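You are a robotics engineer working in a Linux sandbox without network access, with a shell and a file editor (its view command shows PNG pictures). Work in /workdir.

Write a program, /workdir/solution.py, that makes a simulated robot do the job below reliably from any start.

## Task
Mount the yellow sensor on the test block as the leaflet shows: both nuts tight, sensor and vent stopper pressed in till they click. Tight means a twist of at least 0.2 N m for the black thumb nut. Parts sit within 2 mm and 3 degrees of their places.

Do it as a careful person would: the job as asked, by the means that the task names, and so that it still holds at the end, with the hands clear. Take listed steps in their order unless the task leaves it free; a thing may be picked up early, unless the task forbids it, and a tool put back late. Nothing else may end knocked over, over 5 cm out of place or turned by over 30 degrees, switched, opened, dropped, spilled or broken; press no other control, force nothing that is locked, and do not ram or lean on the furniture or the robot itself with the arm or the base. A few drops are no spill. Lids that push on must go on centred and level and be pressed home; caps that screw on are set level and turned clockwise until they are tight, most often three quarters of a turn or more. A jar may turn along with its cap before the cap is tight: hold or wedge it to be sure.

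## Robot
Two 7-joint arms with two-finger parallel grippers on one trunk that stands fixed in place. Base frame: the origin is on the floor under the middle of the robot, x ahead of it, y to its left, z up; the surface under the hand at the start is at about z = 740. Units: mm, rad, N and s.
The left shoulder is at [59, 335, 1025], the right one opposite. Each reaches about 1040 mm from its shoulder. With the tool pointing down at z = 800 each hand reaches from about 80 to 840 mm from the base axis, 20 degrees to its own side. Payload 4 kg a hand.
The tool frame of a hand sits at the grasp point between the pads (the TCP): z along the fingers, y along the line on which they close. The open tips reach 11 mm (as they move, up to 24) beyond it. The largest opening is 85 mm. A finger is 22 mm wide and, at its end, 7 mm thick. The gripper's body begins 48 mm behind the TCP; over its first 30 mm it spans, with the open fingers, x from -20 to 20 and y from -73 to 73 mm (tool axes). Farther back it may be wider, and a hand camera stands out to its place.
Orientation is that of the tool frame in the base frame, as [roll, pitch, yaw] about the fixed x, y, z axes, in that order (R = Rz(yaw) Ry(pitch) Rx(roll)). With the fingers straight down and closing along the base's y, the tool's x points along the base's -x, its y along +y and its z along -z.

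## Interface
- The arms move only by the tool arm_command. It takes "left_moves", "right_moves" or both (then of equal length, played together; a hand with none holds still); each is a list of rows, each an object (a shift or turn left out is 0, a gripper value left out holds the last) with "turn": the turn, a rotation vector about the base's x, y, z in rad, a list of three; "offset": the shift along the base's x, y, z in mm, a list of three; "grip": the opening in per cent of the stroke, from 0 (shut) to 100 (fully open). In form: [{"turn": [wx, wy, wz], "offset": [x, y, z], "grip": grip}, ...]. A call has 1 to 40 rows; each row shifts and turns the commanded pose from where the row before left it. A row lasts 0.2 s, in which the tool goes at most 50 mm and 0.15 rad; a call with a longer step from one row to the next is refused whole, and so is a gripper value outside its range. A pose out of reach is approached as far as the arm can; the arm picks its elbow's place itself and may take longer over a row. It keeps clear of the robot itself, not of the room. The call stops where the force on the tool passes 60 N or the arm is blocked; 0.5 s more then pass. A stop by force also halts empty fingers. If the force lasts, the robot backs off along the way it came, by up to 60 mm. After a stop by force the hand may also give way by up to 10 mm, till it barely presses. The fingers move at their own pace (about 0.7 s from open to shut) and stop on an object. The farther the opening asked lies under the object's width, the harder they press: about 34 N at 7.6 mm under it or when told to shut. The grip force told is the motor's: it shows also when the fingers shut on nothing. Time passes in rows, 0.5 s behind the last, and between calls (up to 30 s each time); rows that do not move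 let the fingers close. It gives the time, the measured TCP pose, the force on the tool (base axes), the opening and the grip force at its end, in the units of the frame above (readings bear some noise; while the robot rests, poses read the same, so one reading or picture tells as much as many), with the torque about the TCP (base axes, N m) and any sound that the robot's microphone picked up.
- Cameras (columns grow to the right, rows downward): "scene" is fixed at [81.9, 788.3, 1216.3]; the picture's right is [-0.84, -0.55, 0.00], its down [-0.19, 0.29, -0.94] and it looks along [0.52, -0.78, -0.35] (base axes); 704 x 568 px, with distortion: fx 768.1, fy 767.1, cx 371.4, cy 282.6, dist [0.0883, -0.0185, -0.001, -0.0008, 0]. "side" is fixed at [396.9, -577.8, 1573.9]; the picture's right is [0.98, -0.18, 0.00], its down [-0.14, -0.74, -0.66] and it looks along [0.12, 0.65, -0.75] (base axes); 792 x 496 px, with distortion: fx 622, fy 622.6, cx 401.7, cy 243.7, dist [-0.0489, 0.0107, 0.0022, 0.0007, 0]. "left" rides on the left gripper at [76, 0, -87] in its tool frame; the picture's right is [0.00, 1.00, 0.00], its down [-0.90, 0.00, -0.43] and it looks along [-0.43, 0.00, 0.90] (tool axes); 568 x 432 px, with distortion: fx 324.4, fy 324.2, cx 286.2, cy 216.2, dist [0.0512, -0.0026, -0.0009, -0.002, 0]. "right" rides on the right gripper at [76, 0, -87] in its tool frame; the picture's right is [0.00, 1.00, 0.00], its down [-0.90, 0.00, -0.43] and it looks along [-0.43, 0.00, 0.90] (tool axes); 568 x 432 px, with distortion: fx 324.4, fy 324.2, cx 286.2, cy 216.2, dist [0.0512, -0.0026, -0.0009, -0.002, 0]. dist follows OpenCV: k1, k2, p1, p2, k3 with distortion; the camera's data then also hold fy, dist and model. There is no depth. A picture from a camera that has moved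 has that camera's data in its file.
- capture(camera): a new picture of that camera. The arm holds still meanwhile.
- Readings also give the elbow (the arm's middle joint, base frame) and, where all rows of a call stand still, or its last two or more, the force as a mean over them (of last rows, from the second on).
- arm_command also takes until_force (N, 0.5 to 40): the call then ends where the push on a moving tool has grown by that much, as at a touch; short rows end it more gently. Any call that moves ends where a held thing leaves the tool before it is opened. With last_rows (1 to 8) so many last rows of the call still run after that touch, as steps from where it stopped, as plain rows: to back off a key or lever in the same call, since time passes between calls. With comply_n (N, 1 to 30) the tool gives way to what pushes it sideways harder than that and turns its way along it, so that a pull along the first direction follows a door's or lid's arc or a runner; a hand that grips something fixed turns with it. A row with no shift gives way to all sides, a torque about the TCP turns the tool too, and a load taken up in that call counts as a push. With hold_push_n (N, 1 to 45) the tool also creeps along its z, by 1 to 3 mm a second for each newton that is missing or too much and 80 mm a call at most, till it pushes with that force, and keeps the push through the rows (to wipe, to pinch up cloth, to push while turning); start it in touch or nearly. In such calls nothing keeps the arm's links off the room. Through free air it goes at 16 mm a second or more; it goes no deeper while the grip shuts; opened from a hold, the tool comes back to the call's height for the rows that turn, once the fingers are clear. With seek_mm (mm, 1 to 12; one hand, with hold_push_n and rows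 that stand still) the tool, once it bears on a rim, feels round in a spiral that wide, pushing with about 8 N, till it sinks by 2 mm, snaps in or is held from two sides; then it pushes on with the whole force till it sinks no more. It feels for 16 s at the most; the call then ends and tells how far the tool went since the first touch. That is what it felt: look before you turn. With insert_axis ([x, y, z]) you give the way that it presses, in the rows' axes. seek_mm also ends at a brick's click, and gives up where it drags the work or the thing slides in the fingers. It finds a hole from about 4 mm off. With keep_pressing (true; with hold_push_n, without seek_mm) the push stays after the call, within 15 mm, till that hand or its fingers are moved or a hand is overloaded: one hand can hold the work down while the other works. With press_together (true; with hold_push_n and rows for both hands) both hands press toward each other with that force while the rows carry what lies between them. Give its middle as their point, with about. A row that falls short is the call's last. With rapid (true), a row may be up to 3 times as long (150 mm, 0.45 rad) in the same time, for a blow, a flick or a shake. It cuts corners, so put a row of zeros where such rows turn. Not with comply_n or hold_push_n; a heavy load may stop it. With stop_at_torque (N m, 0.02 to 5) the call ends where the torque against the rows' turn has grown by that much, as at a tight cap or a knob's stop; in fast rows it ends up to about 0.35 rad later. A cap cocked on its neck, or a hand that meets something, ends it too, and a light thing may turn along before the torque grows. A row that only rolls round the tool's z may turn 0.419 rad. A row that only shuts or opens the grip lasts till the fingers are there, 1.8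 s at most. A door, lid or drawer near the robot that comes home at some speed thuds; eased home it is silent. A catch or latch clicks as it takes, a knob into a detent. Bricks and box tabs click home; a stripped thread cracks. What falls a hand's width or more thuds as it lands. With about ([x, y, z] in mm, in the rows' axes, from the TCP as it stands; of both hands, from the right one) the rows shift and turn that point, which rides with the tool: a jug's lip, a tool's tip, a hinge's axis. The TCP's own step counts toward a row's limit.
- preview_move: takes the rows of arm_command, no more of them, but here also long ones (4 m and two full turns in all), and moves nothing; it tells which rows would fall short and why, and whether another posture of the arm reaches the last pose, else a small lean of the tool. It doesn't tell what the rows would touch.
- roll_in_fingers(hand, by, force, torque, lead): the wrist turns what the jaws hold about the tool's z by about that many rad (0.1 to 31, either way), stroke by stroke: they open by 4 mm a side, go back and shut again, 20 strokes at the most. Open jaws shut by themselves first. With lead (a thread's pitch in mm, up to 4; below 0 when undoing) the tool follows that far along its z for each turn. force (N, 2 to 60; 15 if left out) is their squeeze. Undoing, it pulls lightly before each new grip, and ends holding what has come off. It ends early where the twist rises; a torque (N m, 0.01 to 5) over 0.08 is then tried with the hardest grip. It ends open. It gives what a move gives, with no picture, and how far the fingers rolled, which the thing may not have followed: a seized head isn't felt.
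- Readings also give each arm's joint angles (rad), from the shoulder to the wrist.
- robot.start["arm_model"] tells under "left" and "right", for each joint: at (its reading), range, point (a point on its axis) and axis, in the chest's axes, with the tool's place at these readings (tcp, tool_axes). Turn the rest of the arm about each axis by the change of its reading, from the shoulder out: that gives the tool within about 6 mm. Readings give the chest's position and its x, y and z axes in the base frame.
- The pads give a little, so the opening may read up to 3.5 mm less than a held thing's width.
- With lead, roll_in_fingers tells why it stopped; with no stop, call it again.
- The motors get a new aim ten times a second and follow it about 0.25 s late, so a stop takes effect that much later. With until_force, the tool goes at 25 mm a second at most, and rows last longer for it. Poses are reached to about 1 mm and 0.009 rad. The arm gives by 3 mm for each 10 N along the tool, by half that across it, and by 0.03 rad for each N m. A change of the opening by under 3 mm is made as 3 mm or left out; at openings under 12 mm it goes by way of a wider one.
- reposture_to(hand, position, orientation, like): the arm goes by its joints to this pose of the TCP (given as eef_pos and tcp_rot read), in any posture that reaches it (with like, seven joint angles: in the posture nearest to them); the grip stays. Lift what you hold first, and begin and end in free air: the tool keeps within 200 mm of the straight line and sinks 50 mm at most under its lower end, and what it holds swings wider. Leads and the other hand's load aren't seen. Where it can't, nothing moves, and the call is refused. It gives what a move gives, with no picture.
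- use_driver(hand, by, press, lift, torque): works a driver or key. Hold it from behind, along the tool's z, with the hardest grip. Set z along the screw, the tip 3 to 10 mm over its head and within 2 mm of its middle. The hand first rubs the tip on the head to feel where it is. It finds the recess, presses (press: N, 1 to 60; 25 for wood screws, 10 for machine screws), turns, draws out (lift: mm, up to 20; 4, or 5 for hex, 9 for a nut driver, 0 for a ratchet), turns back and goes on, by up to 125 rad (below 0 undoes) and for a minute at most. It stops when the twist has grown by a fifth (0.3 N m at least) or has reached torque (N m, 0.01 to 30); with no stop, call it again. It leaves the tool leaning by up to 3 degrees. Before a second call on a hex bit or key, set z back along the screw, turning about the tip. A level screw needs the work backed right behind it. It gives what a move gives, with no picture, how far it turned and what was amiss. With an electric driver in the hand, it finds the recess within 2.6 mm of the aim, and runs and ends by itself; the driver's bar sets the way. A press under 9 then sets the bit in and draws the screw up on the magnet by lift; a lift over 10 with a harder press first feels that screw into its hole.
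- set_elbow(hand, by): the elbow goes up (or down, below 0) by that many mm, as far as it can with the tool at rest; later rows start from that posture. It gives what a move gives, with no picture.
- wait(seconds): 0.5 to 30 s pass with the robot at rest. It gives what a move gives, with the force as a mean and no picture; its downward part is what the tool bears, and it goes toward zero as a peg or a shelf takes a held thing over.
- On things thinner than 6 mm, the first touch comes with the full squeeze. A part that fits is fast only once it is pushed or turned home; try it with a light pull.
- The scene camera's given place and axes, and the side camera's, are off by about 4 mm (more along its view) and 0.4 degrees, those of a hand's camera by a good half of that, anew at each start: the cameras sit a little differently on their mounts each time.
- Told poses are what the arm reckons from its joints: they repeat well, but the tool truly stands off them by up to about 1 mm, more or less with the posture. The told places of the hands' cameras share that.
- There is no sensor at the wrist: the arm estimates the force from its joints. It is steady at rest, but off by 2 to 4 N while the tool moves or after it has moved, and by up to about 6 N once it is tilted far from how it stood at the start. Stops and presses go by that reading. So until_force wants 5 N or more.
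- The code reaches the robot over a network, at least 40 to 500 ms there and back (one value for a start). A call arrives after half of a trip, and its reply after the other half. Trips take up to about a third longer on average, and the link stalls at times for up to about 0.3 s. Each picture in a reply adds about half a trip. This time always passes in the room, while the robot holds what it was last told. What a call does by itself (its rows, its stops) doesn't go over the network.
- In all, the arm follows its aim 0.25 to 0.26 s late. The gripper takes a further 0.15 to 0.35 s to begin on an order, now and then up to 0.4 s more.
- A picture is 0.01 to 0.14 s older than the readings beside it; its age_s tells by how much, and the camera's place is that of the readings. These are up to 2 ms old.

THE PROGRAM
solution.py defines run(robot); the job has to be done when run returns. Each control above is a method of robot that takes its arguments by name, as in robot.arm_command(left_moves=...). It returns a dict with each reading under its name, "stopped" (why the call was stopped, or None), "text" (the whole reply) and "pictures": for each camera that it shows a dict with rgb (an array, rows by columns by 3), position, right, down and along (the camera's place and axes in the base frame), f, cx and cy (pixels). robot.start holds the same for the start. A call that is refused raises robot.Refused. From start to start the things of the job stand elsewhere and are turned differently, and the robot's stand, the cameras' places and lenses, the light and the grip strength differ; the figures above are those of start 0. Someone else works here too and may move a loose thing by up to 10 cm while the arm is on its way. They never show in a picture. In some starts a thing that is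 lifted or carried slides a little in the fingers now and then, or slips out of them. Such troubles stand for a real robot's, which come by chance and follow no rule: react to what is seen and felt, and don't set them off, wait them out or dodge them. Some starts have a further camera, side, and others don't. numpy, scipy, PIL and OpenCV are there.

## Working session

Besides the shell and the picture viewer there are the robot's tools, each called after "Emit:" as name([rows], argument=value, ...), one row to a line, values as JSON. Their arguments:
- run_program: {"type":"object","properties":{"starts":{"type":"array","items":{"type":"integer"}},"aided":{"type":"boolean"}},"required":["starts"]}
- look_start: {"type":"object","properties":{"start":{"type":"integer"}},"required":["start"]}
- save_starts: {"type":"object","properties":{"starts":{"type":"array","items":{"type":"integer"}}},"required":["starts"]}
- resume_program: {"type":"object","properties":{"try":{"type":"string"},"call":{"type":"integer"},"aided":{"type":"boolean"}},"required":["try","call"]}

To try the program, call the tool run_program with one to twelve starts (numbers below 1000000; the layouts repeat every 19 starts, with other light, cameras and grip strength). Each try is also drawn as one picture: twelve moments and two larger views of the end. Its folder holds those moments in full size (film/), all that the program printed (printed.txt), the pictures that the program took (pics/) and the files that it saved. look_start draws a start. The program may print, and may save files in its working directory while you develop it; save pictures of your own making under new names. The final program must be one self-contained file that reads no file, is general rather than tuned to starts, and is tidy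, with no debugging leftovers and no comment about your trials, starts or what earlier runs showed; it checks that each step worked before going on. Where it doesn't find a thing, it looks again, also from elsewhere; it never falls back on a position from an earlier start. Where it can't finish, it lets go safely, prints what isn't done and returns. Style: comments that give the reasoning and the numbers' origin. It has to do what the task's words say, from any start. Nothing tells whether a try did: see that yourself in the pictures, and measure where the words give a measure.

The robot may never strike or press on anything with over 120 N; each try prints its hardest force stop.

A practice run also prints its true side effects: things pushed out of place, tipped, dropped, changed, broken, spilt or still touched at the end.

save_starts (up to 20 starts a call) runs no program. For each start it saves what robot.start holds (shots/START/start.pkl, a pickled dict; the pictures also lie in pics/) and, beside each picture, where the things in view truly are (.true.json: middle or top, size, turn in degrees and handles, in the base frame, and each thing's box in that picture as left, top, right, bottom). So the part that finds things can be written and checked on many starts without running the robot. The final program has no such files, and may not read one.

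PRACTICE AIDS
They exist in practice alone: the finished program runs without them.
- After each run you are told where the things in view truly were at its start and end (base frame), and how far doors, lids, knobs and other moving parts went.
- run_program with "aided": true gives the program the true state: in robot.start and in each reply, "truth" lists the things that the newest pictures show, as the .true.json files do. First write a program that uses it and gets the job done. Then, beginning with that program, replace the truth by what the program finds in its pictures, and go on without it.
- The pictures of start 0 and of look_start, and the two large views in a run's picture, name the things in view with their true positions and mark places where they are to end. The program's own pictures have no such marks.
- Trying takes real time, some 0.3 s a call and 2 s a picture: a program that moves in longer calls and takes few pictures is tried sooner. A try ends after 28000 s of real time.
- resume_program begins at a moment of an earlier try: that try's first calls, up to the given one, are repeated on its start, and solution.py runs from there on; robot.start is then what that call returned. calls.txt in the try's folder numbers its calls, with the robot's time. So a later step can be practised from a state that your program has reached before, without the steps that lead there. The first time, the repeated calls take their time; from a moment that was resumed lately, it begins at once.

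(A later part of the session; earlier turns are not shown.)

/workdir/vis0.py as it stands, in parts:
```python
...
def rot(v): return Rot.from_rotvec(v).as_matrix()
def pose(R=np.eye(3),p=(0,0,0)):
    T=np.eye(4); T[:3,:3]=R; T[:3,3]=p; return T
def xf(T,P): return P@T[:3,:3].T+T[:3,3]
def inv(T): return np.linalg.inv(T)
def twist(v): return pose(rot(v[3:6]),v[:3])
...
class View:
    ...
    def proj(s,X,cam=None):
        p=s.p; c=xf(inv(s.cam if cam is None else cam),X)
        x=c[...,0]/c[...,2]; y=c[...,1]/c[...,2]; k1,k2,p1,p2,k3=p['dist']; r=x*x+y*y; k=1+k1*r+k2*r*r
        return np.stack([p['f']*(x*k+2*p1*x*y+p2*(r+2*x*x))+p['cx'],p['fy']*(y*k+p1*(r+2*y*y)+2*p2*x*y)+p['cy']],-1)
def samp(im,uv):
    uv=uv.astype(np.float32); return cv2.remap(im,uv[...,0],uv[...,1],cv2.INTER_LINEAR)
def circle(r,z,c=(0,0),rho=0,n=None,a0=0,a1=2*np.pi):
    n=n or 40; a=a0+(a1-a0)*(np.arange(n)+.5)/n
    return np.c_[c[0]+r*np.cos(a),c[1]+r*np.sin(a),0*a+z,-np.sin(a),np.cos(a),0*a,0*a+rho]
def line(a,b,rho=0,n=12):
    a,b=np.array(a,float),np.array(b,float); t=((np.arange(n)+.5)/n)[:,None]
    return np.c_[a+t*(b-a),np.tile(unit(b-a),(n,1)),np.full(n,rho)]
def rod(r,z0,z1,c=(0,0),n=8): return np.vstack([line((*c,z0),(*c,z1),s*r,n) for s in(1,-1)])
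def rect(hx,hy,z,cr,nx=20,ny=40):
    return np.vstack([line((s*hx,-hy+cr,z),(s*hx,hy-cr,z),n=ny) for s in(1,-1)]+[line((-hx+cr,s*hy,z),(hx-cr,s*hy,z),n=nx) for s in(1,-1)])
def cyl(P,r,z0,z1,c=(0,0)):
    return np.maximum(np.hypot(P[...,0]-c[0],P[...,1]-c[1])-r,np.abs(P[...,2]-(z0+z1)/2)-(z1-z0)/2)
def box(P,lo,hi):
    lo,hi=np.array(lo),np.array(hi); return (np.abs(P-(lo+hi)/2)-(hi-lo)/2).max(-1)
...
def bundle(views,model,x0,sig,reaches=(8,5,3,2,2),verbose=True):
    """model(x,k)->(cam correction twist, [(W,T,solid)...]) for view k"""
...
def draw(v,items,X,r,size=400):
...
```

View /workdir/v/a.png

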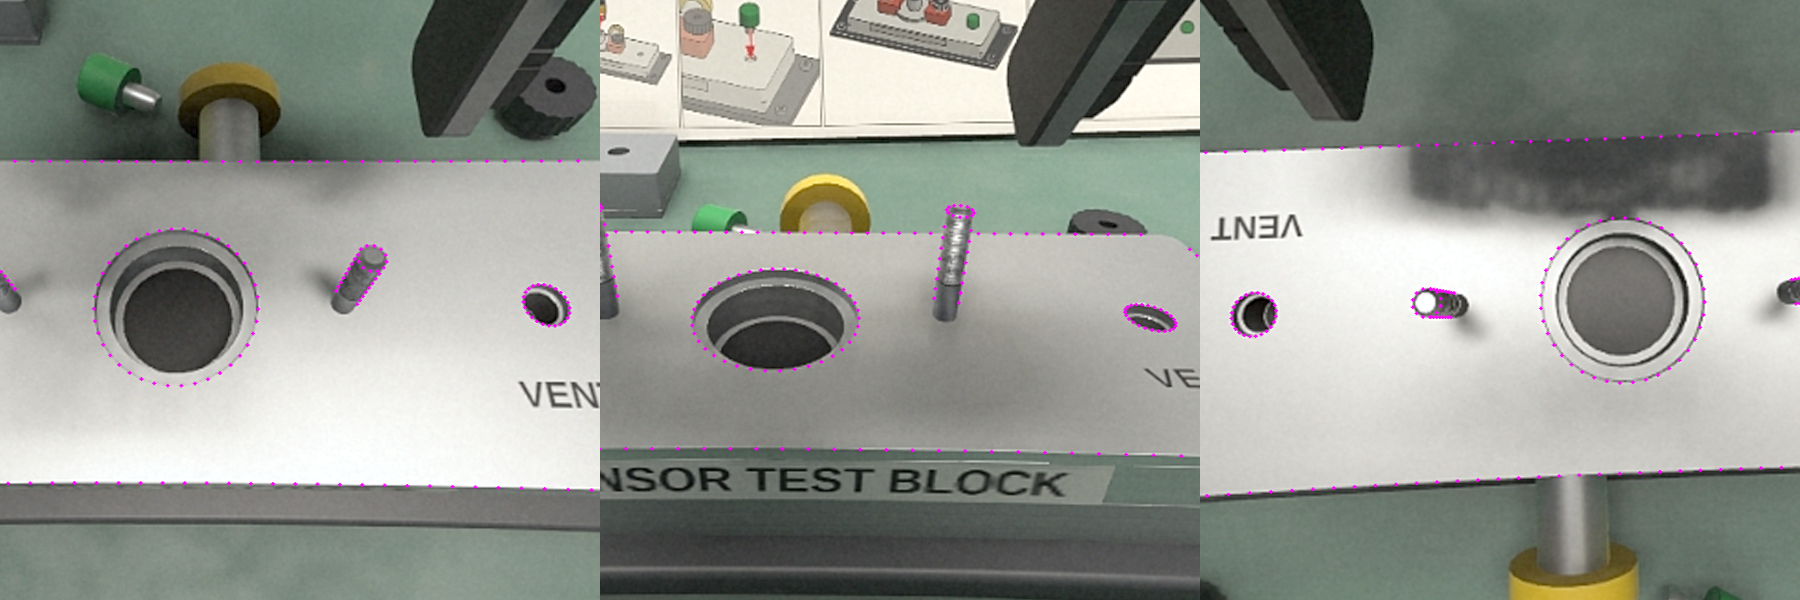

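```bash
cd /workdir; cat > cal3.py <<'E'
from vis0 import *
A=[View(e) for e in pickle.load(open('runs/003_start13/log.pkl','rb'))]
B=[View(e) for e in pickle.load(open('runs/003_start0/log.pkl','rb'))]
for L in (A,B):
    M=np.array([inv(v.tool)@v.told for v in L]); print(M[:,:3,3].mean(0).round(2),M[:,:3,3].std(0).round(2),M[:,:3,:3].mean(0).round(4).tolist())
for s in range(4):
    st=pickle.load(open(f'shots/{s}/start.pkl','rb'))
    for h in ('left','right'):
        v=View(dict(pic=st['pictures'][h],tag='',hand=h,read=st)); print((inv(v.tool)@v.told)[:3,3].round(1),end=' ')
print()
cA,cB=np.load('cal13.npy'),np.load('cal0.npy')
def up(d): return pose(rot([0,0,d[3]]),d[:3])
def lying(d): return pose(rot([0,0,d[3]])@rot([0,np.pi/2+d[4],0]),d[:3])
def flange(d):
    R,h,r,H,b=d[4:9]
    return np.vstack([circle(R,h),circle(r,H),circle(b,H,n=24),rod(r,15,28)]),up(d),lambda P:np.minimum(cyl(P,R,0,h),cyl(P,r,12,H))
def ring(d):
    R,rho,ri,ro,H=d[4:9]
    return np.vstack([circle(R-rho,5,rho=rho),circle(R-rho,5,rho=-rho),circle(ri,H),circle(ro,H-1)]),up(d),lambda P:np.minimum(np.hypot(np.hypot(P[...,0],P[...,1])-R+rho,P[...,2]-5)-rho,np.maximum(cyl(P,ro,0,H-1),-cyl(P,ri,-9,20)))
def nut(d):
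    R,H,b,z0=d[4:8]
    return np.vstack([circle(R,H),circle(b,H,n=20),circle(R,z0),rod(R,6,15)]),up(d),lambda P:cyl(P,R,z0,H)
def clamp(d):
    back,front,hw,H,b,cc,cr,zl=d[4:12]
    W=np.vstack([line((-back,-hw+4,H),(-back,hw-4,H))]+[line((-back+4,s*hw,H),(front-4,s*hw,H)) for s in(1,-1)]+[circle(b,H,n=20),circle(cr,H,(cc,0),a0=np.pi-.35,a1=np.pi+.35,n=12)]
      +[line((-back+4,s*hw,0),(front-8,s*hw,0)) for s in(1,-1)]+[line((front-3,s*hw,zl),(front-5,s*hw,zl),n=3) for s in(1,-1)]+[circle(3,H,(front-3,s*(hw-3)),a0=0,a1=s*1.5,n=5) for s in(1,-1)])
    return W,up(d),lambda P:np.maximum(box(P,(-back,-hw,0),(front,hw,H)),-cyl(P,cr,-5,30,(cc,0)))
def sensor(d):
    R,z1,y0,y1,rs,ls,rc,zc=d[5:13]
    W=np.vstack([rod(R,2,z1-3,n=20),circle(R,0),circle(R,y0),circle(R,y1),circle(R-1,z1),rod(rs,-ls+4,-1),circle(rs-1,-ls,n=16),rod(rc,z1+1,zc-1),circle(rc,zc,n=16)])
    return W,lying(d),lambda P:np.minimum.reduce([cyl(P,R,0,z1-1),cyl(P,rs-1,-ls,0),cyl(P,rc,0,zc)])
def stopper(d):
    R,z1,rs,ls=d[5:9]
    W=np.vstack([rod(R,1,z1-3,n=12),circle(R,0),circle(R-1,z1),rod(rs,-ls+3,-1),circle(rs-.7,-ls,n=16)])
    return W,lying(d),lambda P:np.minimum.reduce([cyl(P,R,0,z1-1),cyl(P,rs-1,-ls,0)])
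def stand(d):
    hx,hy,y1,r1,y2,r2=d[4:10]
    return np.vstack([rect(hx,hy,0,1,10,20),circle(r1,0,(0,y1)),circle(r2,0,(0,y2))]),up(d),lambda P:box(P,(-hx,-hy,-22),(hx,hy,0))
D=np.radians
jobs=[(flange,A,cA,'flange',[592.5,153.5,740.5,0,27.5,5,10.5,30,6.5],[2,2,.01,.001,1,2,1,2,1],38),
(ring,B,cB,'ring',[492.5,49,740.4,0,25,3,18,20,10],[2,2,.01,.001,1,1,1,1,1],34),
(nut,B,cB,'nut',[753.5,-143,740.4,0,12.5,16,3.3,5],[2,2,.01,.001,1,1,1,2],22),
(clamp,B,cB,'clamp2',[770,0,740.4,D(140),12,22,15,18,3.5,42,23,11],[2,2,.01,.1,2,2,1,1,1,3,3,2],32),
(sensor,A,cA,'sensor',[657.5,272,756.5,D(-74),0,16,54,13,41,5.5,18,6,62],[3,3,.5,.1,.02,1,3,3,3,1,3,1,3],52),
(stopper,A,cA,'stopper',[716.5,-1,749.5,D(62),0,9,16,4,12],[3,3,.5,.1,.02,1,2,1,2],24),
(stand,A,cA,'stand',[770.8,90.5,762.5,0,25,55,28,7,-28,5],[3,3,2,.02,1,1,3,1,3,1],60)]
rows=[]
for f,L,c,tag,x0,sg,r in jobs:
    V=[v for v in L if v.tag==tag]
    if tag=='stopper': V.pop(2)
    x=bundle(V,lambda x,k:(twist(c),[f(x)]),np.array(x0,float),sg,reaches=(8,6,4,3,2,2))
    print(tag,x.round(2).tolist())
    rows.append([draw(V[k],[f(x)],x[:3]+([0,0,10] if r in(38,34,22,32) else [6,-21,0] if tag=='sensor' else 0),r,330) for k in(1,-2)])
cv2.imwrite('v/a.png',np.vstack([np.hstack([r[k] for r in rows[:6]]) for k in(0,1)]))
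E
python3 cal3.py
```

```text
[ 75.25  -0.32 -87.65] [0.83 0.55 0.49] [[0.0008, -0.9026, -0.4305], [1.0, 0.0006, 0.0005], [-0.0002, -0.4305, 0.9026]]
[ 7.555e+01 -3.000e-02 -8.714e+01] [0.63 0.66 0.49] [[-0.0005, -0.903, -0.4296], [1.0, -0.0005, -0.0], [-0.0002, -0.4297, 0.903]]
[ 74.8   0.2 -88.2] [ 75.4  -0.6 -87.3] [ 75.1  -0.9 -88.1] [ 75.8  -0.7 -87.6] [ 76.3  -0.2 -87.7] [ 76.4   0.3 -87.5] [ 76.2  -0.7 -87.9] [ 76.4  -0.3 -87.2] 
median res [0.18, 0.34, 0.26, 0.29, 0.31, 0.45]
flange [592.65, 152.94, 740.5, 0.0, 27.44, 6.67, 11.37, 30.58, 7.33]
median res [0.3, 0.58, 0.46, 0.43, 0.45, 0.28]
ring [492.35, 48.45, 740.4, 0.0, 25.35, 2.81, 17.4, 19.65, 10.16]
median res [0.33, 0.31, 0.27, 0.32, 0.68, 0.32]
nut [753.12, -142.72, 740.4, 0.0, 12.79, 15.65, 3.22, 5.33]
median res [0.33, 0.36, 0.34, 0.31, 0.55, 0.19]
clamp2 [769.53, 1.29, 740.4, 2.44, 11.0, 22.49, 14.97, 18.08, 3.46, 42.63, 22.07, 10.69]
median res [0.52, 0.36, 0.29, 0.33, 0.46, 0.35]
sensor [657.06, 273.59, 756.94, -1.28, 0.0, 16.2, 55.56, 15.74, 41.76, 5.91, 16.1, 6.49, 63.62]
median res [0.39, 0.31, 0.44, 0.44, 0.3]
stopper [716.69, -0.28, 749.78, 1.08, 0.02, 8.84, 15.92, 3.9, 12.05]
median res [0.29, 0.35, 0.13, 0.12, 0.23, 0.31]
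stand [770.69, 90.41, 762.96, 0.0, 24.98, 54.87, 27.97, 7.08, -31.91, 4.91]
```

View /workdir/v/a.png

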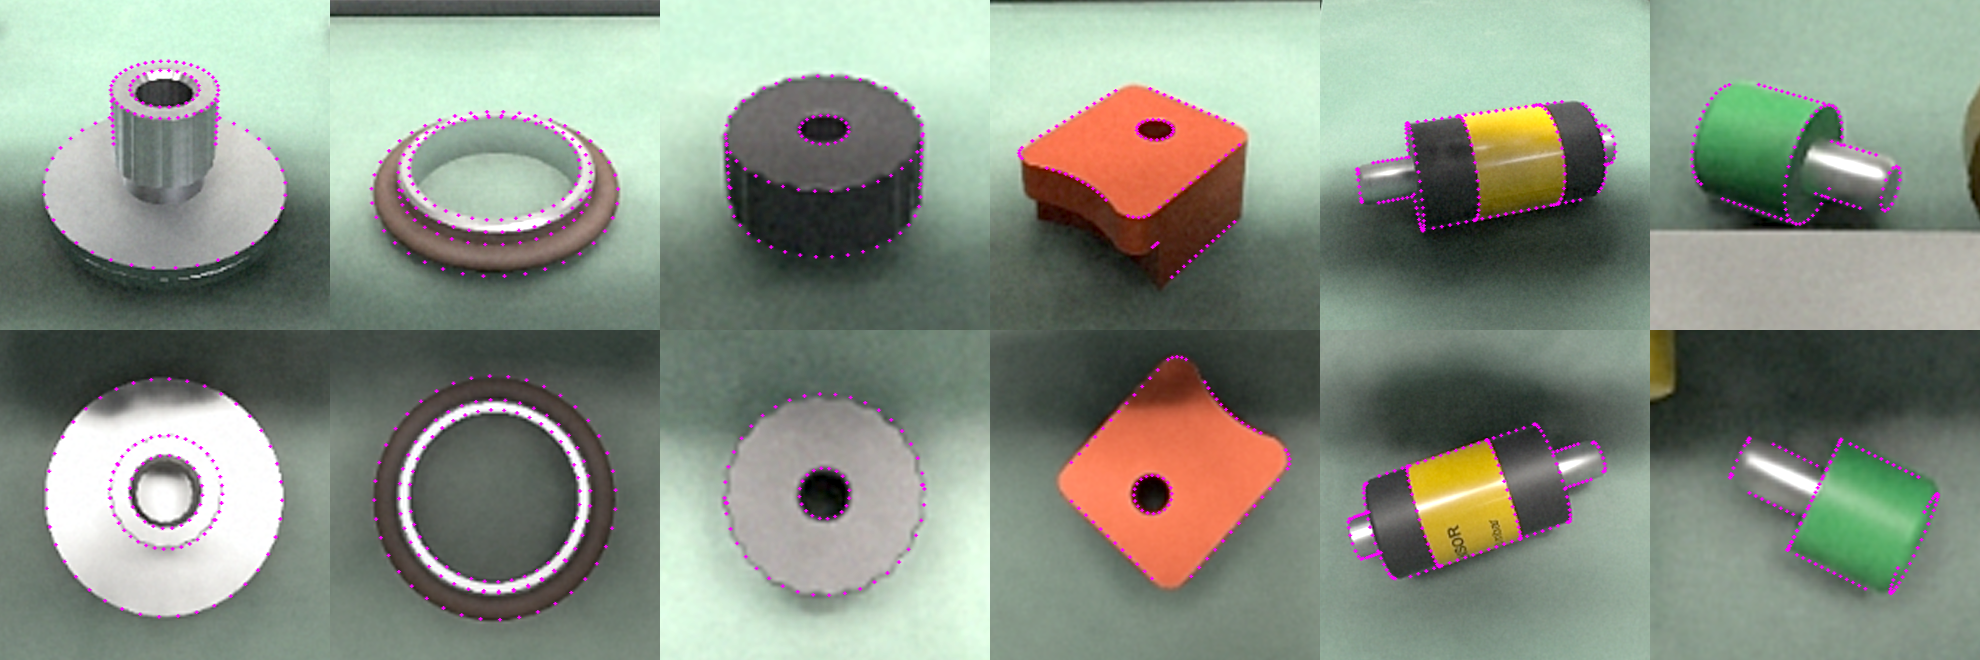

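```bash
cd /workdir
python3 - <<'E'
from vis0 import *
np.set_printoptions(suppress=True,linewidth=150)
A=pickle.load(open('runs/003_start13/log.pkl','rb'))
for e in A[:8]+A[-6:]:
    v=View(e); M=inv(v.tool)@v.told
    print(e['tag'],M[:3,3].round(1),(Rot.from_matrix(M[:3,:3]).as_rotvec()*1000).round(1),v.tool[:3,3],v.told[:3,3],v.width)
ims=[e['pic']['rgb'][200:,:,::-1] for e in A if e['tag']=='fingers']
im=np.vstack([np.hstack(ims[:3]),np.hstack(ims[3:])]); cv2.imwrite('v/a.png',(255*(im/255.)**.6).astype(np.uint8))
E
```

```text
block [ 75.8   0.2 -87.4] [-351.1 -350.5 1540.5] [655.3 -25.3 835.6] [579.9 -25.2 923.3] 85.3
block [ 74.2   0.3 -86.9] [-350.4 -346.9 1542.8] [619.8 -25.3 836.1] [509.3 -24.8 865.2] 85.3
block [ 74.7  -0.2 -87.3] [-348.3 -349.  1543.6] [616.4 -36.9 837.5] [ 530.1 -110.2  856.9] 85.3
block [ 75.6  -0.6 -87.8] [-348.8 -348.9 1542. ] [631.8  -0.1 835.3] [627.1 -75.7 922.9] 85.3
block [ 77.1  -0.4 -87.6] [-347.5 -351.2 1542.9] [588.3 -24.8 834.9] [636.  -27.3 941.4] 85.3
block [ 76.1  -0.6 -88.3] [-350.9 -350.2 1540.1] [618.4  -0.7 838.1] [595.6 -76.7 923.5] 85.3
flange [ 74.5   0.2 -88. ] [-351.2 -346.8 1540.3] [614.3 151.8 818.7] [539.6 152.3 906.6] 85.3
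flange [ 74.2  -0.6 -87. ] [-350.9 -347.2 1542.4] [583.1 153.7 815.7] [472.8 153.3 845.9] 85.3
fingers [ 74.7   0.2 -88. ] [-348.7 -347.8 1541.6] [ 450.2  199.9 1000.2] [ 375.5  199.7 1088.2] 85.3
fingers [ 74.7   0.2 -88. ] [-348.7 -347.8 1541.6] [ 450.2  199.9 1000.2] [ 375.5  199.7 1088.2] 59.2
fingers [ 74.9   0.1 -88. ] [-349.1 -348.8 1539.8] [ 450.1  200.  1000.2] [ 375.   200.4 1088. ] 42.4
fingers [ 74.8   0.1 -87.9] [-348.7 -347.4 1540.3] [ 450.2  200.  1000.3] [ 375.8  200.8 1088.6] 29.2
fingers [ 74.6   0.1 -87.9] [-348.6 -347.6 1541.6] [450.2 200.1 999.4] [ 375.6  199.8 1087.3] 17.2
fingers [ 74.9  -0.  -87.6] [-348.3 -348.  1541.2] [ 449.3  199.6 1000.6] [ 374.4  199.2 1088.2] 0.0
```

View /workdir/v/a.png

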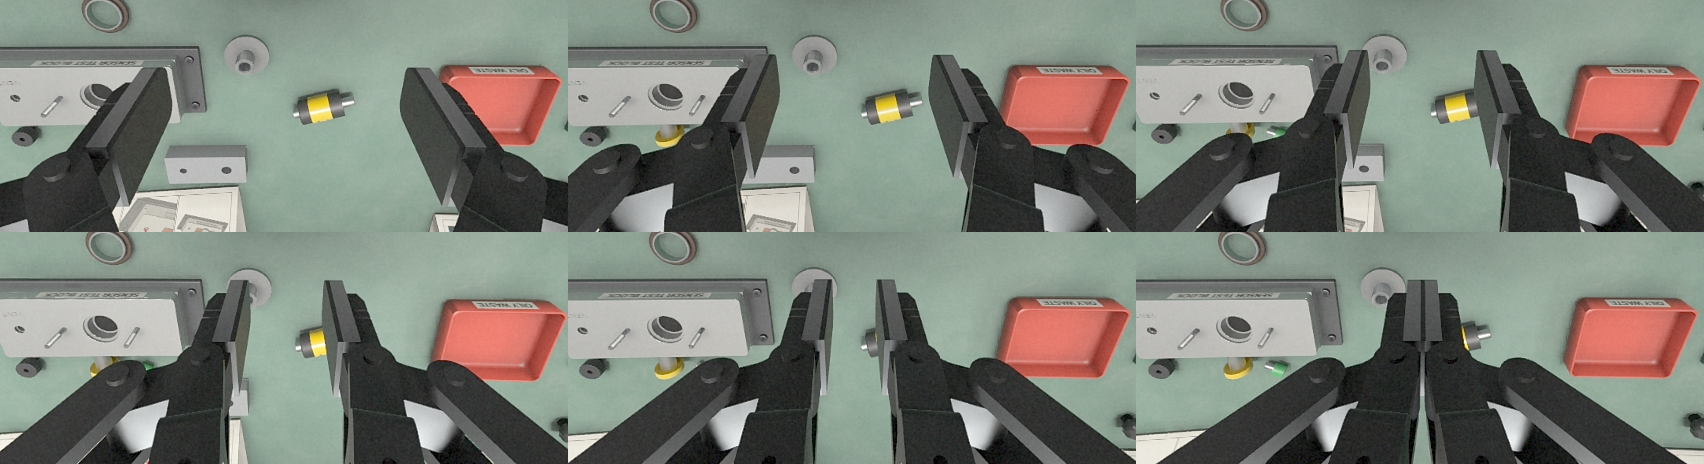

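```bash
cd /workdir; cat > cal4.py <<'E'
from vis0 import *
np.set_printoptions(suppress=True,linewidth=170)
def shape(d):
    hx,hy,py,pr,sd,sh,sr,vy,vr=42,105,15,20.8,42,29.3,3,-77,5.4
    W=np.vstack([rect(hx,hy,0,7),circle(pr,0,(0,py)),circle(vr,0,(0,vy),n=24)]+[rod(sr,3,sh-3,(0,py+s*sd)) for s in(1,-1)]+[circle(sr,sh,(0,py+s*sd),n=12) for s in(1,-1)])
    return W,pose(rot([0,0,d[3]]),d[:3]),lambda P: np.minimum.reduce([box(P,(-hx,-hy,-30),(hx,hy,0))]+[cyl(P,sr,0,sh,(0,py+s*sd)) for s in(1,-1)])
for run,tags,b0 in (('003_start13',('block','stopper','stand'),[630.8,-34.5,774.7,0]),('003_start0',('block','clamp2'),[629.2,115.2,774.5,0])):
  for mode in ('cam','tool'):
    V=[View(e) for e in pickle.load(open(f'runs/{run}/log.pkl','rb')) if e['tag'] in tags][:14]
    M=np.mean([inv(v.tool)@v.told for v in V],0); M[:3,:3]=Rot.from_matrix(M[:3,:3]).as_matrix()
    if mode=='tool':
        for v in V: v.told=v.tool@M
    def model(x,k):
        v=V[k]; sh=x[10+3*k:13+3*k]
        return pose(p=v.told[:3,:3].T@sh)@twist(x[:6]),[shape(x[6:10])]
    x=bundle(V,model,np.r_[np.zeros(6),b0,np.zeros(3*len(V))],np.r_[[3]*3,[.005]*3,5,5,5,.02,[1.]*(3*len(V))],reaches=(8,5,3,2,2))
    print(run,mode,x[:10].round(4)); print(x[10:].reshape(-1,3).round(2).T)
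    print('true cam in tool',(M@twist(x[:6]))[:3,3].round(2))
    if mode=='cam': print('told cam-tool(base axes)\n',np.array([v.told[:3,3]-(v.tool@M)[:3,3] for v in V]).round(2).T)
E
python3 cal4.py
```

```text
median res [0.15, 0.17, 0.13, 0.14, 0.14, 0.12, 0.08, 0.23, 0.29, 0.15, 0.16, 0.16]
003_start13 cam [ -0.3167   0.4048   1.0267   0.0002   0.0025  -0.0029 630.7367 -34.6387 774.818    0.0018]
[[-0.18  0.09  0.03 -0.18 -0.23  0.18 -0.08 -0.01  0.05  0.11  0.21  0.02  0.    0.  ]
 [-0.01  0.03 -0.04  0.05 -0.21  0.05 -0.08 -0.05 -0.04  0.28 -0.08  0.1   0.    0.  ]
 [-0.31  0.03 -0.11  0.12 -0.04  0.09 -0.14  0.07 -0.08  0.02  0.43 -0.09  0.    0.  ]]
true cam in tool [ 74.57  -0.65 -86.77]
told cam-tool(base axes)
 [[-0.37  1.33  0.45  0.29  1.62  0.07  0.21  0.86  0.47  0.88  1.56  0.56  0.15  0.54]
 [ 0.54  0.66  0.51 -0.21 -0.05 -0.7  -0.34  0.33  0.87  0.09 -0.14  0.2   0.37  0.07]
 [-0.12  0.21  0.22  0.23  0.62  0.86  0.94  0.04 -0.    0.29  1.02  0.42 -0.95  0.48]]
median res [0.17, 0.16, 0.14, 0.15, 0.17, 0.17, 0.06, 0.24, 0.34, 0.14, 0.17, 0.14]
003_start13 tool [  0.0653  -0.586    1.7012  -0.0001   0.0009  -0.001  630.0586 -34.8593 773.4334  -0.0007]
[[-0.32  0.61 -0.14 -0.28 -0.08 -0.47  0.09  0.07 -0.09  0.41  0.34 -0.11  0.    0.  ]
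 [ 0.2   0.62 -0.17  0.08  0.23 -0.05 -1.37 -0.19  0.31  0.39 -0.37  0.34  0.    0.  ]
 [-0.68 -0.11 -0.31 -0.06 -0.03  0.72  0.41 -0.18 -0.36 -0.08  0.77 -0.02  0.    0.  ]]
true cam in tool [ 75.17  -0.27 -85.73]
median res [0.09, 0.03, 0.07, 0.07, 0.15, 0.18, 0.18, 0.12, 0.24, 0.14]
003_start0 cam [ -0.2935   3.3276   0.474   -0.002    0.0018   0.003  629.2126 115.3314 774.8964   0.0021]
[[ 0.    0.   -1.46  0.29  0.13  0.34  0.02  0.33  0.31  0.08 -0.22  0.18]
 [ 0.    0.   -0.    0.   -0.08  0.    0.23  0.14 -0.25 -0.28  0.37 -0.14]
 [ 0.    0.   -0.33 -0.12 -0.09 -0.14  0.19  0.12  0.23 -0.07 -0.11  0.31]]
true cam in tool [ 72.51  -0.24 -88.11]
told cam-tool(base axes)
 [[ 0.58  0.49  0.3   0.29  1.43  0.49 -0.33  1.08  0.03  0.46  0.72  0.49]
 [-1.1  -0.77 -0.65  0.44 -1.26 -0.55 -0.34 -0.58 -0.39 -0.38 -0.36 -0.02]
 [-0.36  0.4  -0.45  0.3   1.01 -0.51  1.32  0.02 -0.45  0.44  0.58  0.18]]
median res [0.88, 0.05, 0.05, 0.08, 0.06, 0.23, 0.99, 0.22, 0.27, 0.19, 0.19]
003_start0 tool [ -0.2697   2.3961   0.1312  -0.0014   0.0049   0.0024 629.46   115.5876 774.3706   0.0031]
[[ 0.   -0.04 -0.53  0.25 -0.02  0.8   0.3  -1.46  0.93  0.06 -0.58  0.28]
 [ 0.   -0.   -0.    0.   -0.09  0.    1.13 -1.03 -1.15  1.42  0.85 -1.15]
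 [ 0.   -0.02 -0.12 -0.11  0.01 -0.34  0.82  0.08  0.   -0.09 -0.27  0.03]]
true cam in tool [ 73.49  -0.22 -88.02]
```

```bash
cd /workdir
python3 - <<'E'
from vis0 import *
M=[]
for s in range(19):
    st=pickle.load(open(f'shots/{s}/start.pkl','rb'))
    for h in ('left','right'):
        v=View(dict(pic=st['pictures'][h],tag='',hand=h,read=st)); M.append(inv(v.tool)@v.told)
M=np.array(M); print(M.mean(0).round(4),M[:,:3,3].std(0))
E
cat > solution.py <<'E'
import numpy as np, pickle
from scipy.spatial.transform import Rotation as Rot
DOWN=np.array([[-1.,0,0],[0,1,0],[0,0,-1]])
def Rz(a): return Rot.from_rotvec([0,0,a]).as_matrix()
def Ry(a): return Rot.from_rotvec([0,a,0]).as_matrix()
def Rx(a): return Rot.from_rotvec([a,0,0]).as_matrix()
LOG=[]
class B:
    def __init__(s,r): s.r=r; s.last=r.start
    def pose(s,h): return np.array(s.last[h+'_eef_pos'],float), Rot.from_euler('xyz',s.last[h+'_tcp_rot']).as_matrix()
    def go(s,h,p,R,grip=None):
        p0,R0=s.pose(h); d=np.array(p)-p0; w=Rot.from_matrix(R@R0.T).as_rotvec()
        n=int(max(1,np.ceil(np.linalg.norm(d)/45),np.ceil(np.linalg.norm(w)/0.14)))
        rows=[{'offset':list(map(float,d/n)),'turn':list(map(float,w/n))} for i in range(n)]
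        if grip is not None: rows[0]['grip']=grip
        s.last=s.r.arm_command(**{h+'_moves':rows})
        p1,R1=s.pose(h)
        print('go',h,np.round(p,1),'err',np.round(p1-p,1),np.round(Rot.from_matrix(R1@R.T).as_rotvec(),3),s.last['stopped'], s.last[h+'_joint angles'])
    def snap(s,h,tag):
        r=s.r.capture(camera=h)
        LOG.append(dict(tag=tag,hand=h,pic=r['pictures'][h],read={k:v for k,v in s.last.items() if k not in('pictures','truth')}))
def run(robot):
    b=B(robot)
    b.go('right',[400,-400,1050],DOWN)
    b.go('left',[600,150,880],Rz(1.57)@DOWN)
    b.snap('left','step')
    for d in [(0,0,0)]*2+[(.3,0,0)]*5+[(0,.3,0)]*5+[(0,0,-.5)]*4+[(1,0,0),(0,1,0),(-1,0,0),(0,-1,0),(0,0,5),(0,0,-5),(0,0,5),(0,0,-5),(20,0,0),(-20,0,0),(0,0,20),(0,0,-20),(0,0,0)]:
        b.last=robot.arm_command(left_moves=[{'offset':list(map(float,d))}])
        b.snap('left',('step',d))
    # gripper seen from the side
    b.go('left',[520,130,860],Rz(0.)@DOWN)
    b.go('right',[450,-250,950],Rz(-1.57)@DOWN)
    b.go('right',[450,-250,950],Rz(-3.14)@DOWN)
    b.go('right',[520,-200,950],Rz(1.57)@DOWN)
    b.go('right',[520,-130,950],Rx(1.1)@Rz(1.57)@DOWN)
    print(robot.preview_move(right_moves=[{'offset':[600,0,0]}]))
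    for yaw,g in ((0,100),(0.8,100),(1.57,100),(1.57,50),(1.57,30),(1.57,0),(2.3,30),(3.14,30),(4.0,30),(4.7,30)):
        b.go('left',[520,130,860],Rz(yaw)@DOWN,grip=g); b.last=robot.wait(seconds=1); b.snap('left','own'); b.snap('right','hand')
    pickle.dump(LOG,open('log.pkl','wb'))
E
```

```text
[[ 3.00000e-04 -9.02800e-01 -4.30100e-01  7.56897e+01]
 [ 1.00000e+00  2.00000e-04  2.00000e-04  1.12500e-01]
 [-1.00000e-04 -4.30100e-01  9.02800e-01 -8.77098e+01]
 [ 0.00000e+00  0.00000e+00  0.00000e+00  1.00000e+00]] [0.59627652 0.61199971 0.29558889]
```

Emit:
run_program(starts=[0], aided=true)

```text
start 0: the program ran to its end; ended at 106 s after 107 calls; force stops 0; side effects: none; picture: runs/004_start0/film.png
truly, at the start (base frame, mm): centring ring middle [493.0, 49.0, 745.0], turned -60.0 degrees; adapter flange middle [673.0, 326.0, 755.0], turned -147.0 degrees; claw clamp middle [418.0, -34.0, 749.0], turned -99.0 degrees; claw clamp middle [766.0, 5.0, 749.0], turned -40.0 degrees; black thumb nut middle [754.0, -143.0, 748.0], turned 97.0 degrees; black thumb nut middle [771.0, -255.0, 748.0], turned -82.0 degrees; yellow sensor middle [504.0, 150.0, 756.0], turned -67.0 degrees; vent stopper middle [519.0, 213.0, 749.0], turned -120.0 degrees; sensor stand middle [770.0, 240.0, 751.0], turned -90.0 degrees
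truly, at the end (base frame, mm): centring ring middle [493.0, 49.0, 745.0], turned -60.0 degrees; adapter flange middle [673.0, 326.0, 755.0], turned -147.0 degrees; claw clamp middle [418.0, -34.0, 749.0], turned -99.0 degrees; claw clamp middle [766.0, 5.0, 749.0], turned -40.0 degrees; black thumb nut middle [754.0, -143.0, 748.0], turned 97.0 degrees; black thumb nut middle [771.0, -255.0, 748.0], turned -82.0 degrees; yellow sensor middle [504.0, 150.0, 756.0], turned -67.0 degrees; vent stopper middle [519.0, 213.0, 749.0], turned -120.0 degrees; sensor stand middle [770.0, 240.0, 751.0], turned -90.0 degrees; sensor leaflet middle [959.0, 80.0, 873.0], turned -90.0 degrees
pter flange', 'centre': [673.0, 326.0, 755.0], 'size': [55.0, 55.0, 30.0], 'yaw': -147.0, 'tilt': 0, 'foot_top_z': [740.0, 770.0]}, {'name': 'claw clamp', 'centre': [418.0, -34.0, 749.0], 'size': [34.0, 30.0, 18.0], 'yaw': -99.0, 'tilt': 0, 'foot_top_z': [740.0, 758.0]}, {'name': 'claw clamp', 'centre': [766.0, 5.0, 749.0], 'size': [34.0, 30.0, 18.0], 'yaw': -40.0, 'tilt': 0, 'foot_top_z': [740.0, 758.0]}, {'name': 'black thumb nut', 'centre': [754.0, -143.0, 748.0], 'size': [26.0, 25.0, 16.0], 'yaw': 97.0, 'tilt': 0, 'foot_top_z': [740.0, 756.0]}, {'name': 'black thumb nut', 'centre': [771.0, -255.0, 748.0], 'size': [26.0, 25.0, 16.0], 'yaw': -82.0, 'tilt': 0, 'foot_top_z': [740.0, 756.0]}, {'name': 'yellow sensor', 'centre': [504.0, 150.0, 756.0], 'size': [32.0, 32.0, 80.0], 'yaw': -67.0, 'tilt': 90, 'foot_top_z': [740.0, 772.0]}, {'name': 'vent stopper', 'centre': [519.0, 213.0, 749.0], 'size': [18.0, 18.0, 28.0], 'yaw': -120.0, 'tilt': 91, 'foot_top_z': [740.0, 758.0]}, {'name': 'sensor stand', 'centre': [770.0, 240.0, 751.0], 'size': [110.0, 50.0, 22.0], 'yaw': -90.0, 'tilt': 0, 'foot_top_z':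 [740.0, 762.0]}, {'name': 'sensor leaflet', 'centre': [959.0, 80.0, 873.0], 'size': [420.0, 193.0, 265.0], 'yaw': -90.0, 'tilt': 0, 'foot_top_z': [740.0, 1005.0]}], 'pictures': {}}
go left [520 130 860] err [-0.3  0.  -0.6] [0.004 0.003 0.002] None [0.091, 0.717, -0.529, 1.566, 0.412, 0.976, 2.393]
go left [520 130 860] err [ 1.1 -0.5  0.2] [ 0.    -0.003  0.003] None [0.206, 0.674, -0.328, 1.573, 0.255, 0.934, 1.721]
go left [520 130 860] err [-0.6  0.7 -0.1] [-0.002  0.004  0.001] None [0.335, 0.649, -0.112, 1.581, 0.08, 0.918, 1.096]
go left [520 130 860] err [ 0.  -0.1 -0.4] [-0.    -0.001 -0.001] None [0.339, 0.651, -0.11, 1.58, 0.086, 0.916, 1.093]
go left [520 130 860] err [ 0.3 -0.1  0.5] [-0.    -0.001 -0.001] None [0.339, 0.649, -0.112, 1.578, 0.086, 0.92, 1.093]
go left [520 130 860] err [ 0.2 -0.3 -0.5] [-0.    -0.001 -0.001] None [0.339, 0.651, -0.11, 1.58, 0.086, 0.916, 1.093]
go left [520 130 860] err [-0.1  0.   0.4] [-0.003  0.003  0.006] None [0.45, 0.642, 0.073, 1.583, -0.061, 0.92, 0.482]
go left [520 130 860] err [ 0.3  0.5 -0.3] [ 0.002  0.004 -0.   ] None [0.604, 0.656, 0.316, 1.588, -0.236, 0.939, -0.206]
go left [520 130 860] err [-0.2 -0.5 -0.5] [ 0.    -0.003  0.002] None [0.737, 0.684, 0.532, 1.6, -0.4, 0.967, -0.934]
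go left [520 130 860] err [ 0.1 -0.2 -0.1] [0.003 0.004 0.011] None [0.846, 0.731, 0.731, 1.597, -0.545, 1.03, -1.522]
```

```bash
cd /workdir; grep -a "stopped" runs/004_start0/printed.txt | cut -c1-900; python3 - <<'E'
from vis0 import *
np.set_printoptions(suppress=True,linewidth=170)
A=pickle.load(open('runs/004_start0/log.pkl','rb'))
E=pose(np.array([[0,-.9028,-.4301],[1,0,0],[0,-.4301,.9028]]),[75.7,0,-87.7])
S=[View(e) for e in A if 'step' in e['tag']]
T0=S[0].told@inv(E); c=np.zeros(3)
for v in S:
    if v.tag!='step': c+=v.tag[1]
    T=v.told@inv(E)
    print(c.round(1),'cam',(T[:3,3]-T0[:3,3]).round(1),(Rot.from_matrix(T[:3,:3]@T0[:3,:3].T).as_rotvec()*1000).round(0),'read',(v.tool[:3,3]-S[0].tool[:3,3]).round(1),(Rot.from_matrix(v.tool[:3,:3]@S[0].tool[:3,:3].T).as_rotvec()*1000).round(0))
H=[View(e) for e in A if e['tag']=='hand']; O=[View(e) for e in A if e['tag']=='own']
ims=[]
for k in (0,2,4,7):
    v=H[k]; T=O[k].told@inv(E); v.cam=v.told@twist(np.load('cal0.npy'))
    s=2; a=np.arange(-115,115,1/s); z=np.arange(-230,40,1/s); G=np.stack(np.broadcast_arrays(a[None],0.,z[:,None]),-1)
    if k in(2,4): G=G[...,[1,0,2]]
    im=samp(v.p['rgb'],v.proj(xf(T,G)))[:,:,::-1]; im=(255*(im/255.)**.55).astype(np.uint8)
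    for t in range(-100,101,20): im[::6,(t+115)*s]=(0,0,255); cv2.putText(im,str(t),((t+115)*s-12,535),0,.35,(0,255,255))
    for t in range(-220,40,20): im[(t+230)*s,::6]=(0,0,255); cv2.putText(im,str(t),(0,(t+230)*s),0,.35,(0,255,255))
    ims.append(im)
cv2.imwrite('v/a.png',np.hstack(ims))
E
```

```text
{'stopped': None, 'text': 'right hand would fall short: row 1 (row 1: joint 4 at its end (1 is at the shoulder); short by 329.0 mm and 0.0 rad; no clear posture reaches the last pose from here)', 'right hand would fall short': 'row 1 (row 1: joint 4 at its end (1 is at the shoulder); short by 329.0 mm and 0.0 rad; no clear posture reaches the last pose from here)', 'truth': [{'name': 'centring ring', 'centre': [493.0, 49.0, 745.0], 'size': [51.0, 49.0, 10.0], 'yaw': -60.0, 'tilt': 0, 'foot_top_z': [740.0, 750.0]}, {'name': 'adapter flange', 'centre': [673.0, 326.0, 755.0], 'size': [55.0, 55.0, 30.0], 'yaw': -147.0, 'tilt': 0, 'foot_top_z': [740.0, 770.0]}, {'name': 'claw clamp', 'centre': [418.0, -34.0, 749.0], 'size': [34.0, 30.0, 18.0], 'yaw': -99.0, 'tilt': 0, 'foot_top_z': [740.0, 758.0]}, {'name': 'claw clamp', 'centre': [766.0, 5.0, 749.0], 'size': [34.0, 30.0, 18.0], 'yaw': -40.0,
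[0. 0. 0.] cam [0. 0. 0.] [ 0. -0.  0.] read [0. 0. 0.] [0. 0. 0.]
[0. 0. 0.] cam [-0.1 -0.  -0. ] [-0. -1. -1.] read [-0.4 -0.1 -0.1] [-1. -1. -3.]
[0. 0. 0.] cam [-0.1 -0.  -0. ] [-0. -0. -1.] read [-0.4 -0.1 -0.1] [-1. -1. -3.]
[0.3 0.  0. ] cam [-0.1 -0.  -0. ] [-0. -0. -1.] read [-0.4 -0.1 -0.1] [-1. -1. -3.]
[0.6 0.  0. ] cam [ 0.9  0.7 -0. ] [-0. -0. -1.] read [0.5 0.5 0.1] [-1. -1. -3.]
[0.9 0.  0. ] cam [ 0.8  0.6 -0. ] [-0. -0. -1.] read [ 0.4  0.5 -0.1] [-1. -1. -3.]
[1.2 0.  0. ] cam [ 1.2 -0.4 -0. ] [-0. -0. -1.] read [ 1.2 -0.7  0. ] [-1. -1. -3.]
[1.5 0.  0. ] cam [ 1.2 -0.3  0.1] [-0. -0. -1.] read [ 1.1 -0.6 -0.1] [-1. -1. -3.]
[1.5 0.3 0. ] cam [ 1.2 -0.3  0.1] [-0. -0. -1.] read [ 1.1 -0.6 -0.1] [-1. -1. -3.]
[1.5 0.6 0. ] cam [1.4 1.3 0.1] [-0. -0. -1.] read [ 1.4  1.1 -0.3] [-1. -1. -3.]
[1.5 0.9 0. ] cam [1.4 1.3 0.1] [-0. -0. -1.] read [ 1.4  0.9 -0.2] [-1. -1. -3.]
[1.5 1.2 0. ] cam [1.4 1.3 0.1] [-0. -0. -1.] read [ 1.4  0.9 -0.2] [-1. -1. -3.]
[1.5 1.5 0. ] cam [1.4 1.3 0.1] [-0. -0. -1.] read [ 1.4  0.9 -0.2] [-1. -1. -3.]
[ 1.5  1.5 -0.5] cam [1.4 1.3 0.1] [-0. -0. -1.] read [ 1.4  0.9 -0.2] [-1. -1. -3.]
[ 1.5  1.5 -1. ] cam [ 1.4  1.1 -1.1] [ 0. -0. -1.] read [ 1.2  0.9 -1.3] [-1. -1. -3.]
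[ 1.5  1.5 -1.5] cam [ 1.4  1.1 -1. ] [ 0. -0. -1.] read [ 1.3  0.9 -1.2] [-1. -1. -3.]
[ 1.5  1.5 -2. ] cam [ 1.6  0.9 -2.1] [-0. -0. -1.] read [ 1.3  1.  -2.4] [-1. -1. -3.]
[ 2.5  1.5 -2. ] cam [ 2.3  1.8 -1.9] [-0. -0. -1.] read [ 2.2  1.7 -2.1] [-1. -1. -3.]
[ 2.5  2.5 -2. ] cam [ 2.6  3.3 -1.8] [-1. -0. -0.] read [ 2.4  3.3 -2.2] [-1. -1. -3.]
[ 1.5  2.5 -2. ] cam [ 1.6  2.7 -2.2] [-0. -0. -1.] read [ 1.6  2.4 -2.3] [-1. -1. -3.]
[ 1.5  1.5 -2. ] cam [ 1.4  1.1 -2.1] [-0. -0. -1.] read [ 1.1  0.8 -2.4] [-1. -1. -3.]
[1.5 1.5 3. ] cam [1.3 1.1 2.7] [-0. -0. -1.] read [1.3 1.  2.8] [-2. -1. -3.]
[ 1.5  1.5 -2. ] cam [ 1.9  2.  -1.9] [-0. -1. -0.] read [ 1.4  1.1 -2.2] [-1. -1. -3.]
[1.5 1.5 3. ] cam [1.4 2.  3.3] [-0. -1. -1.] read [1.5 2.  3.2] [-2. -3. -3.]
[ 1.5  1.5 -2. ] cam [ 1.5  1.8 -2. ] [-0. -0. -0.] read [ 1.6  1.7 -2.2] [-1. -1. -3.]
[21.5  1.5 -2. ] cam [21.3  1.3 -2.6] [ 0.  0. -0.] read [21.6  1.5 -2.8] [-2. -0. -3.]
[ 1.5  1.5 -2. ] cam [ 1.1  1.9 -2. ] [-0. -1. -1.] read [ 1.8  1.7 -1.8] [-1. -5. -3.]
[ 1.5  1.5 18. ] cam [ 1.5  1.7 18.3] [-0. -1. -1.] read [ 1.4  1.5 18.2] [-3. -2. -3.]
[ 1.5  1.5 -2. ] cam [ 1.3  1.6 -2. ] [-0. -0. -1.] read [ 1.5  1.4 -2.1] [-1. -2. -3.]
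[ 1.5  1.5 -2. ] cam [ 1.4  1.7 -1.9] [-0. -0. -1.] read [ 1.4  1.4 -2.1] [-1. -2. -3.]
```

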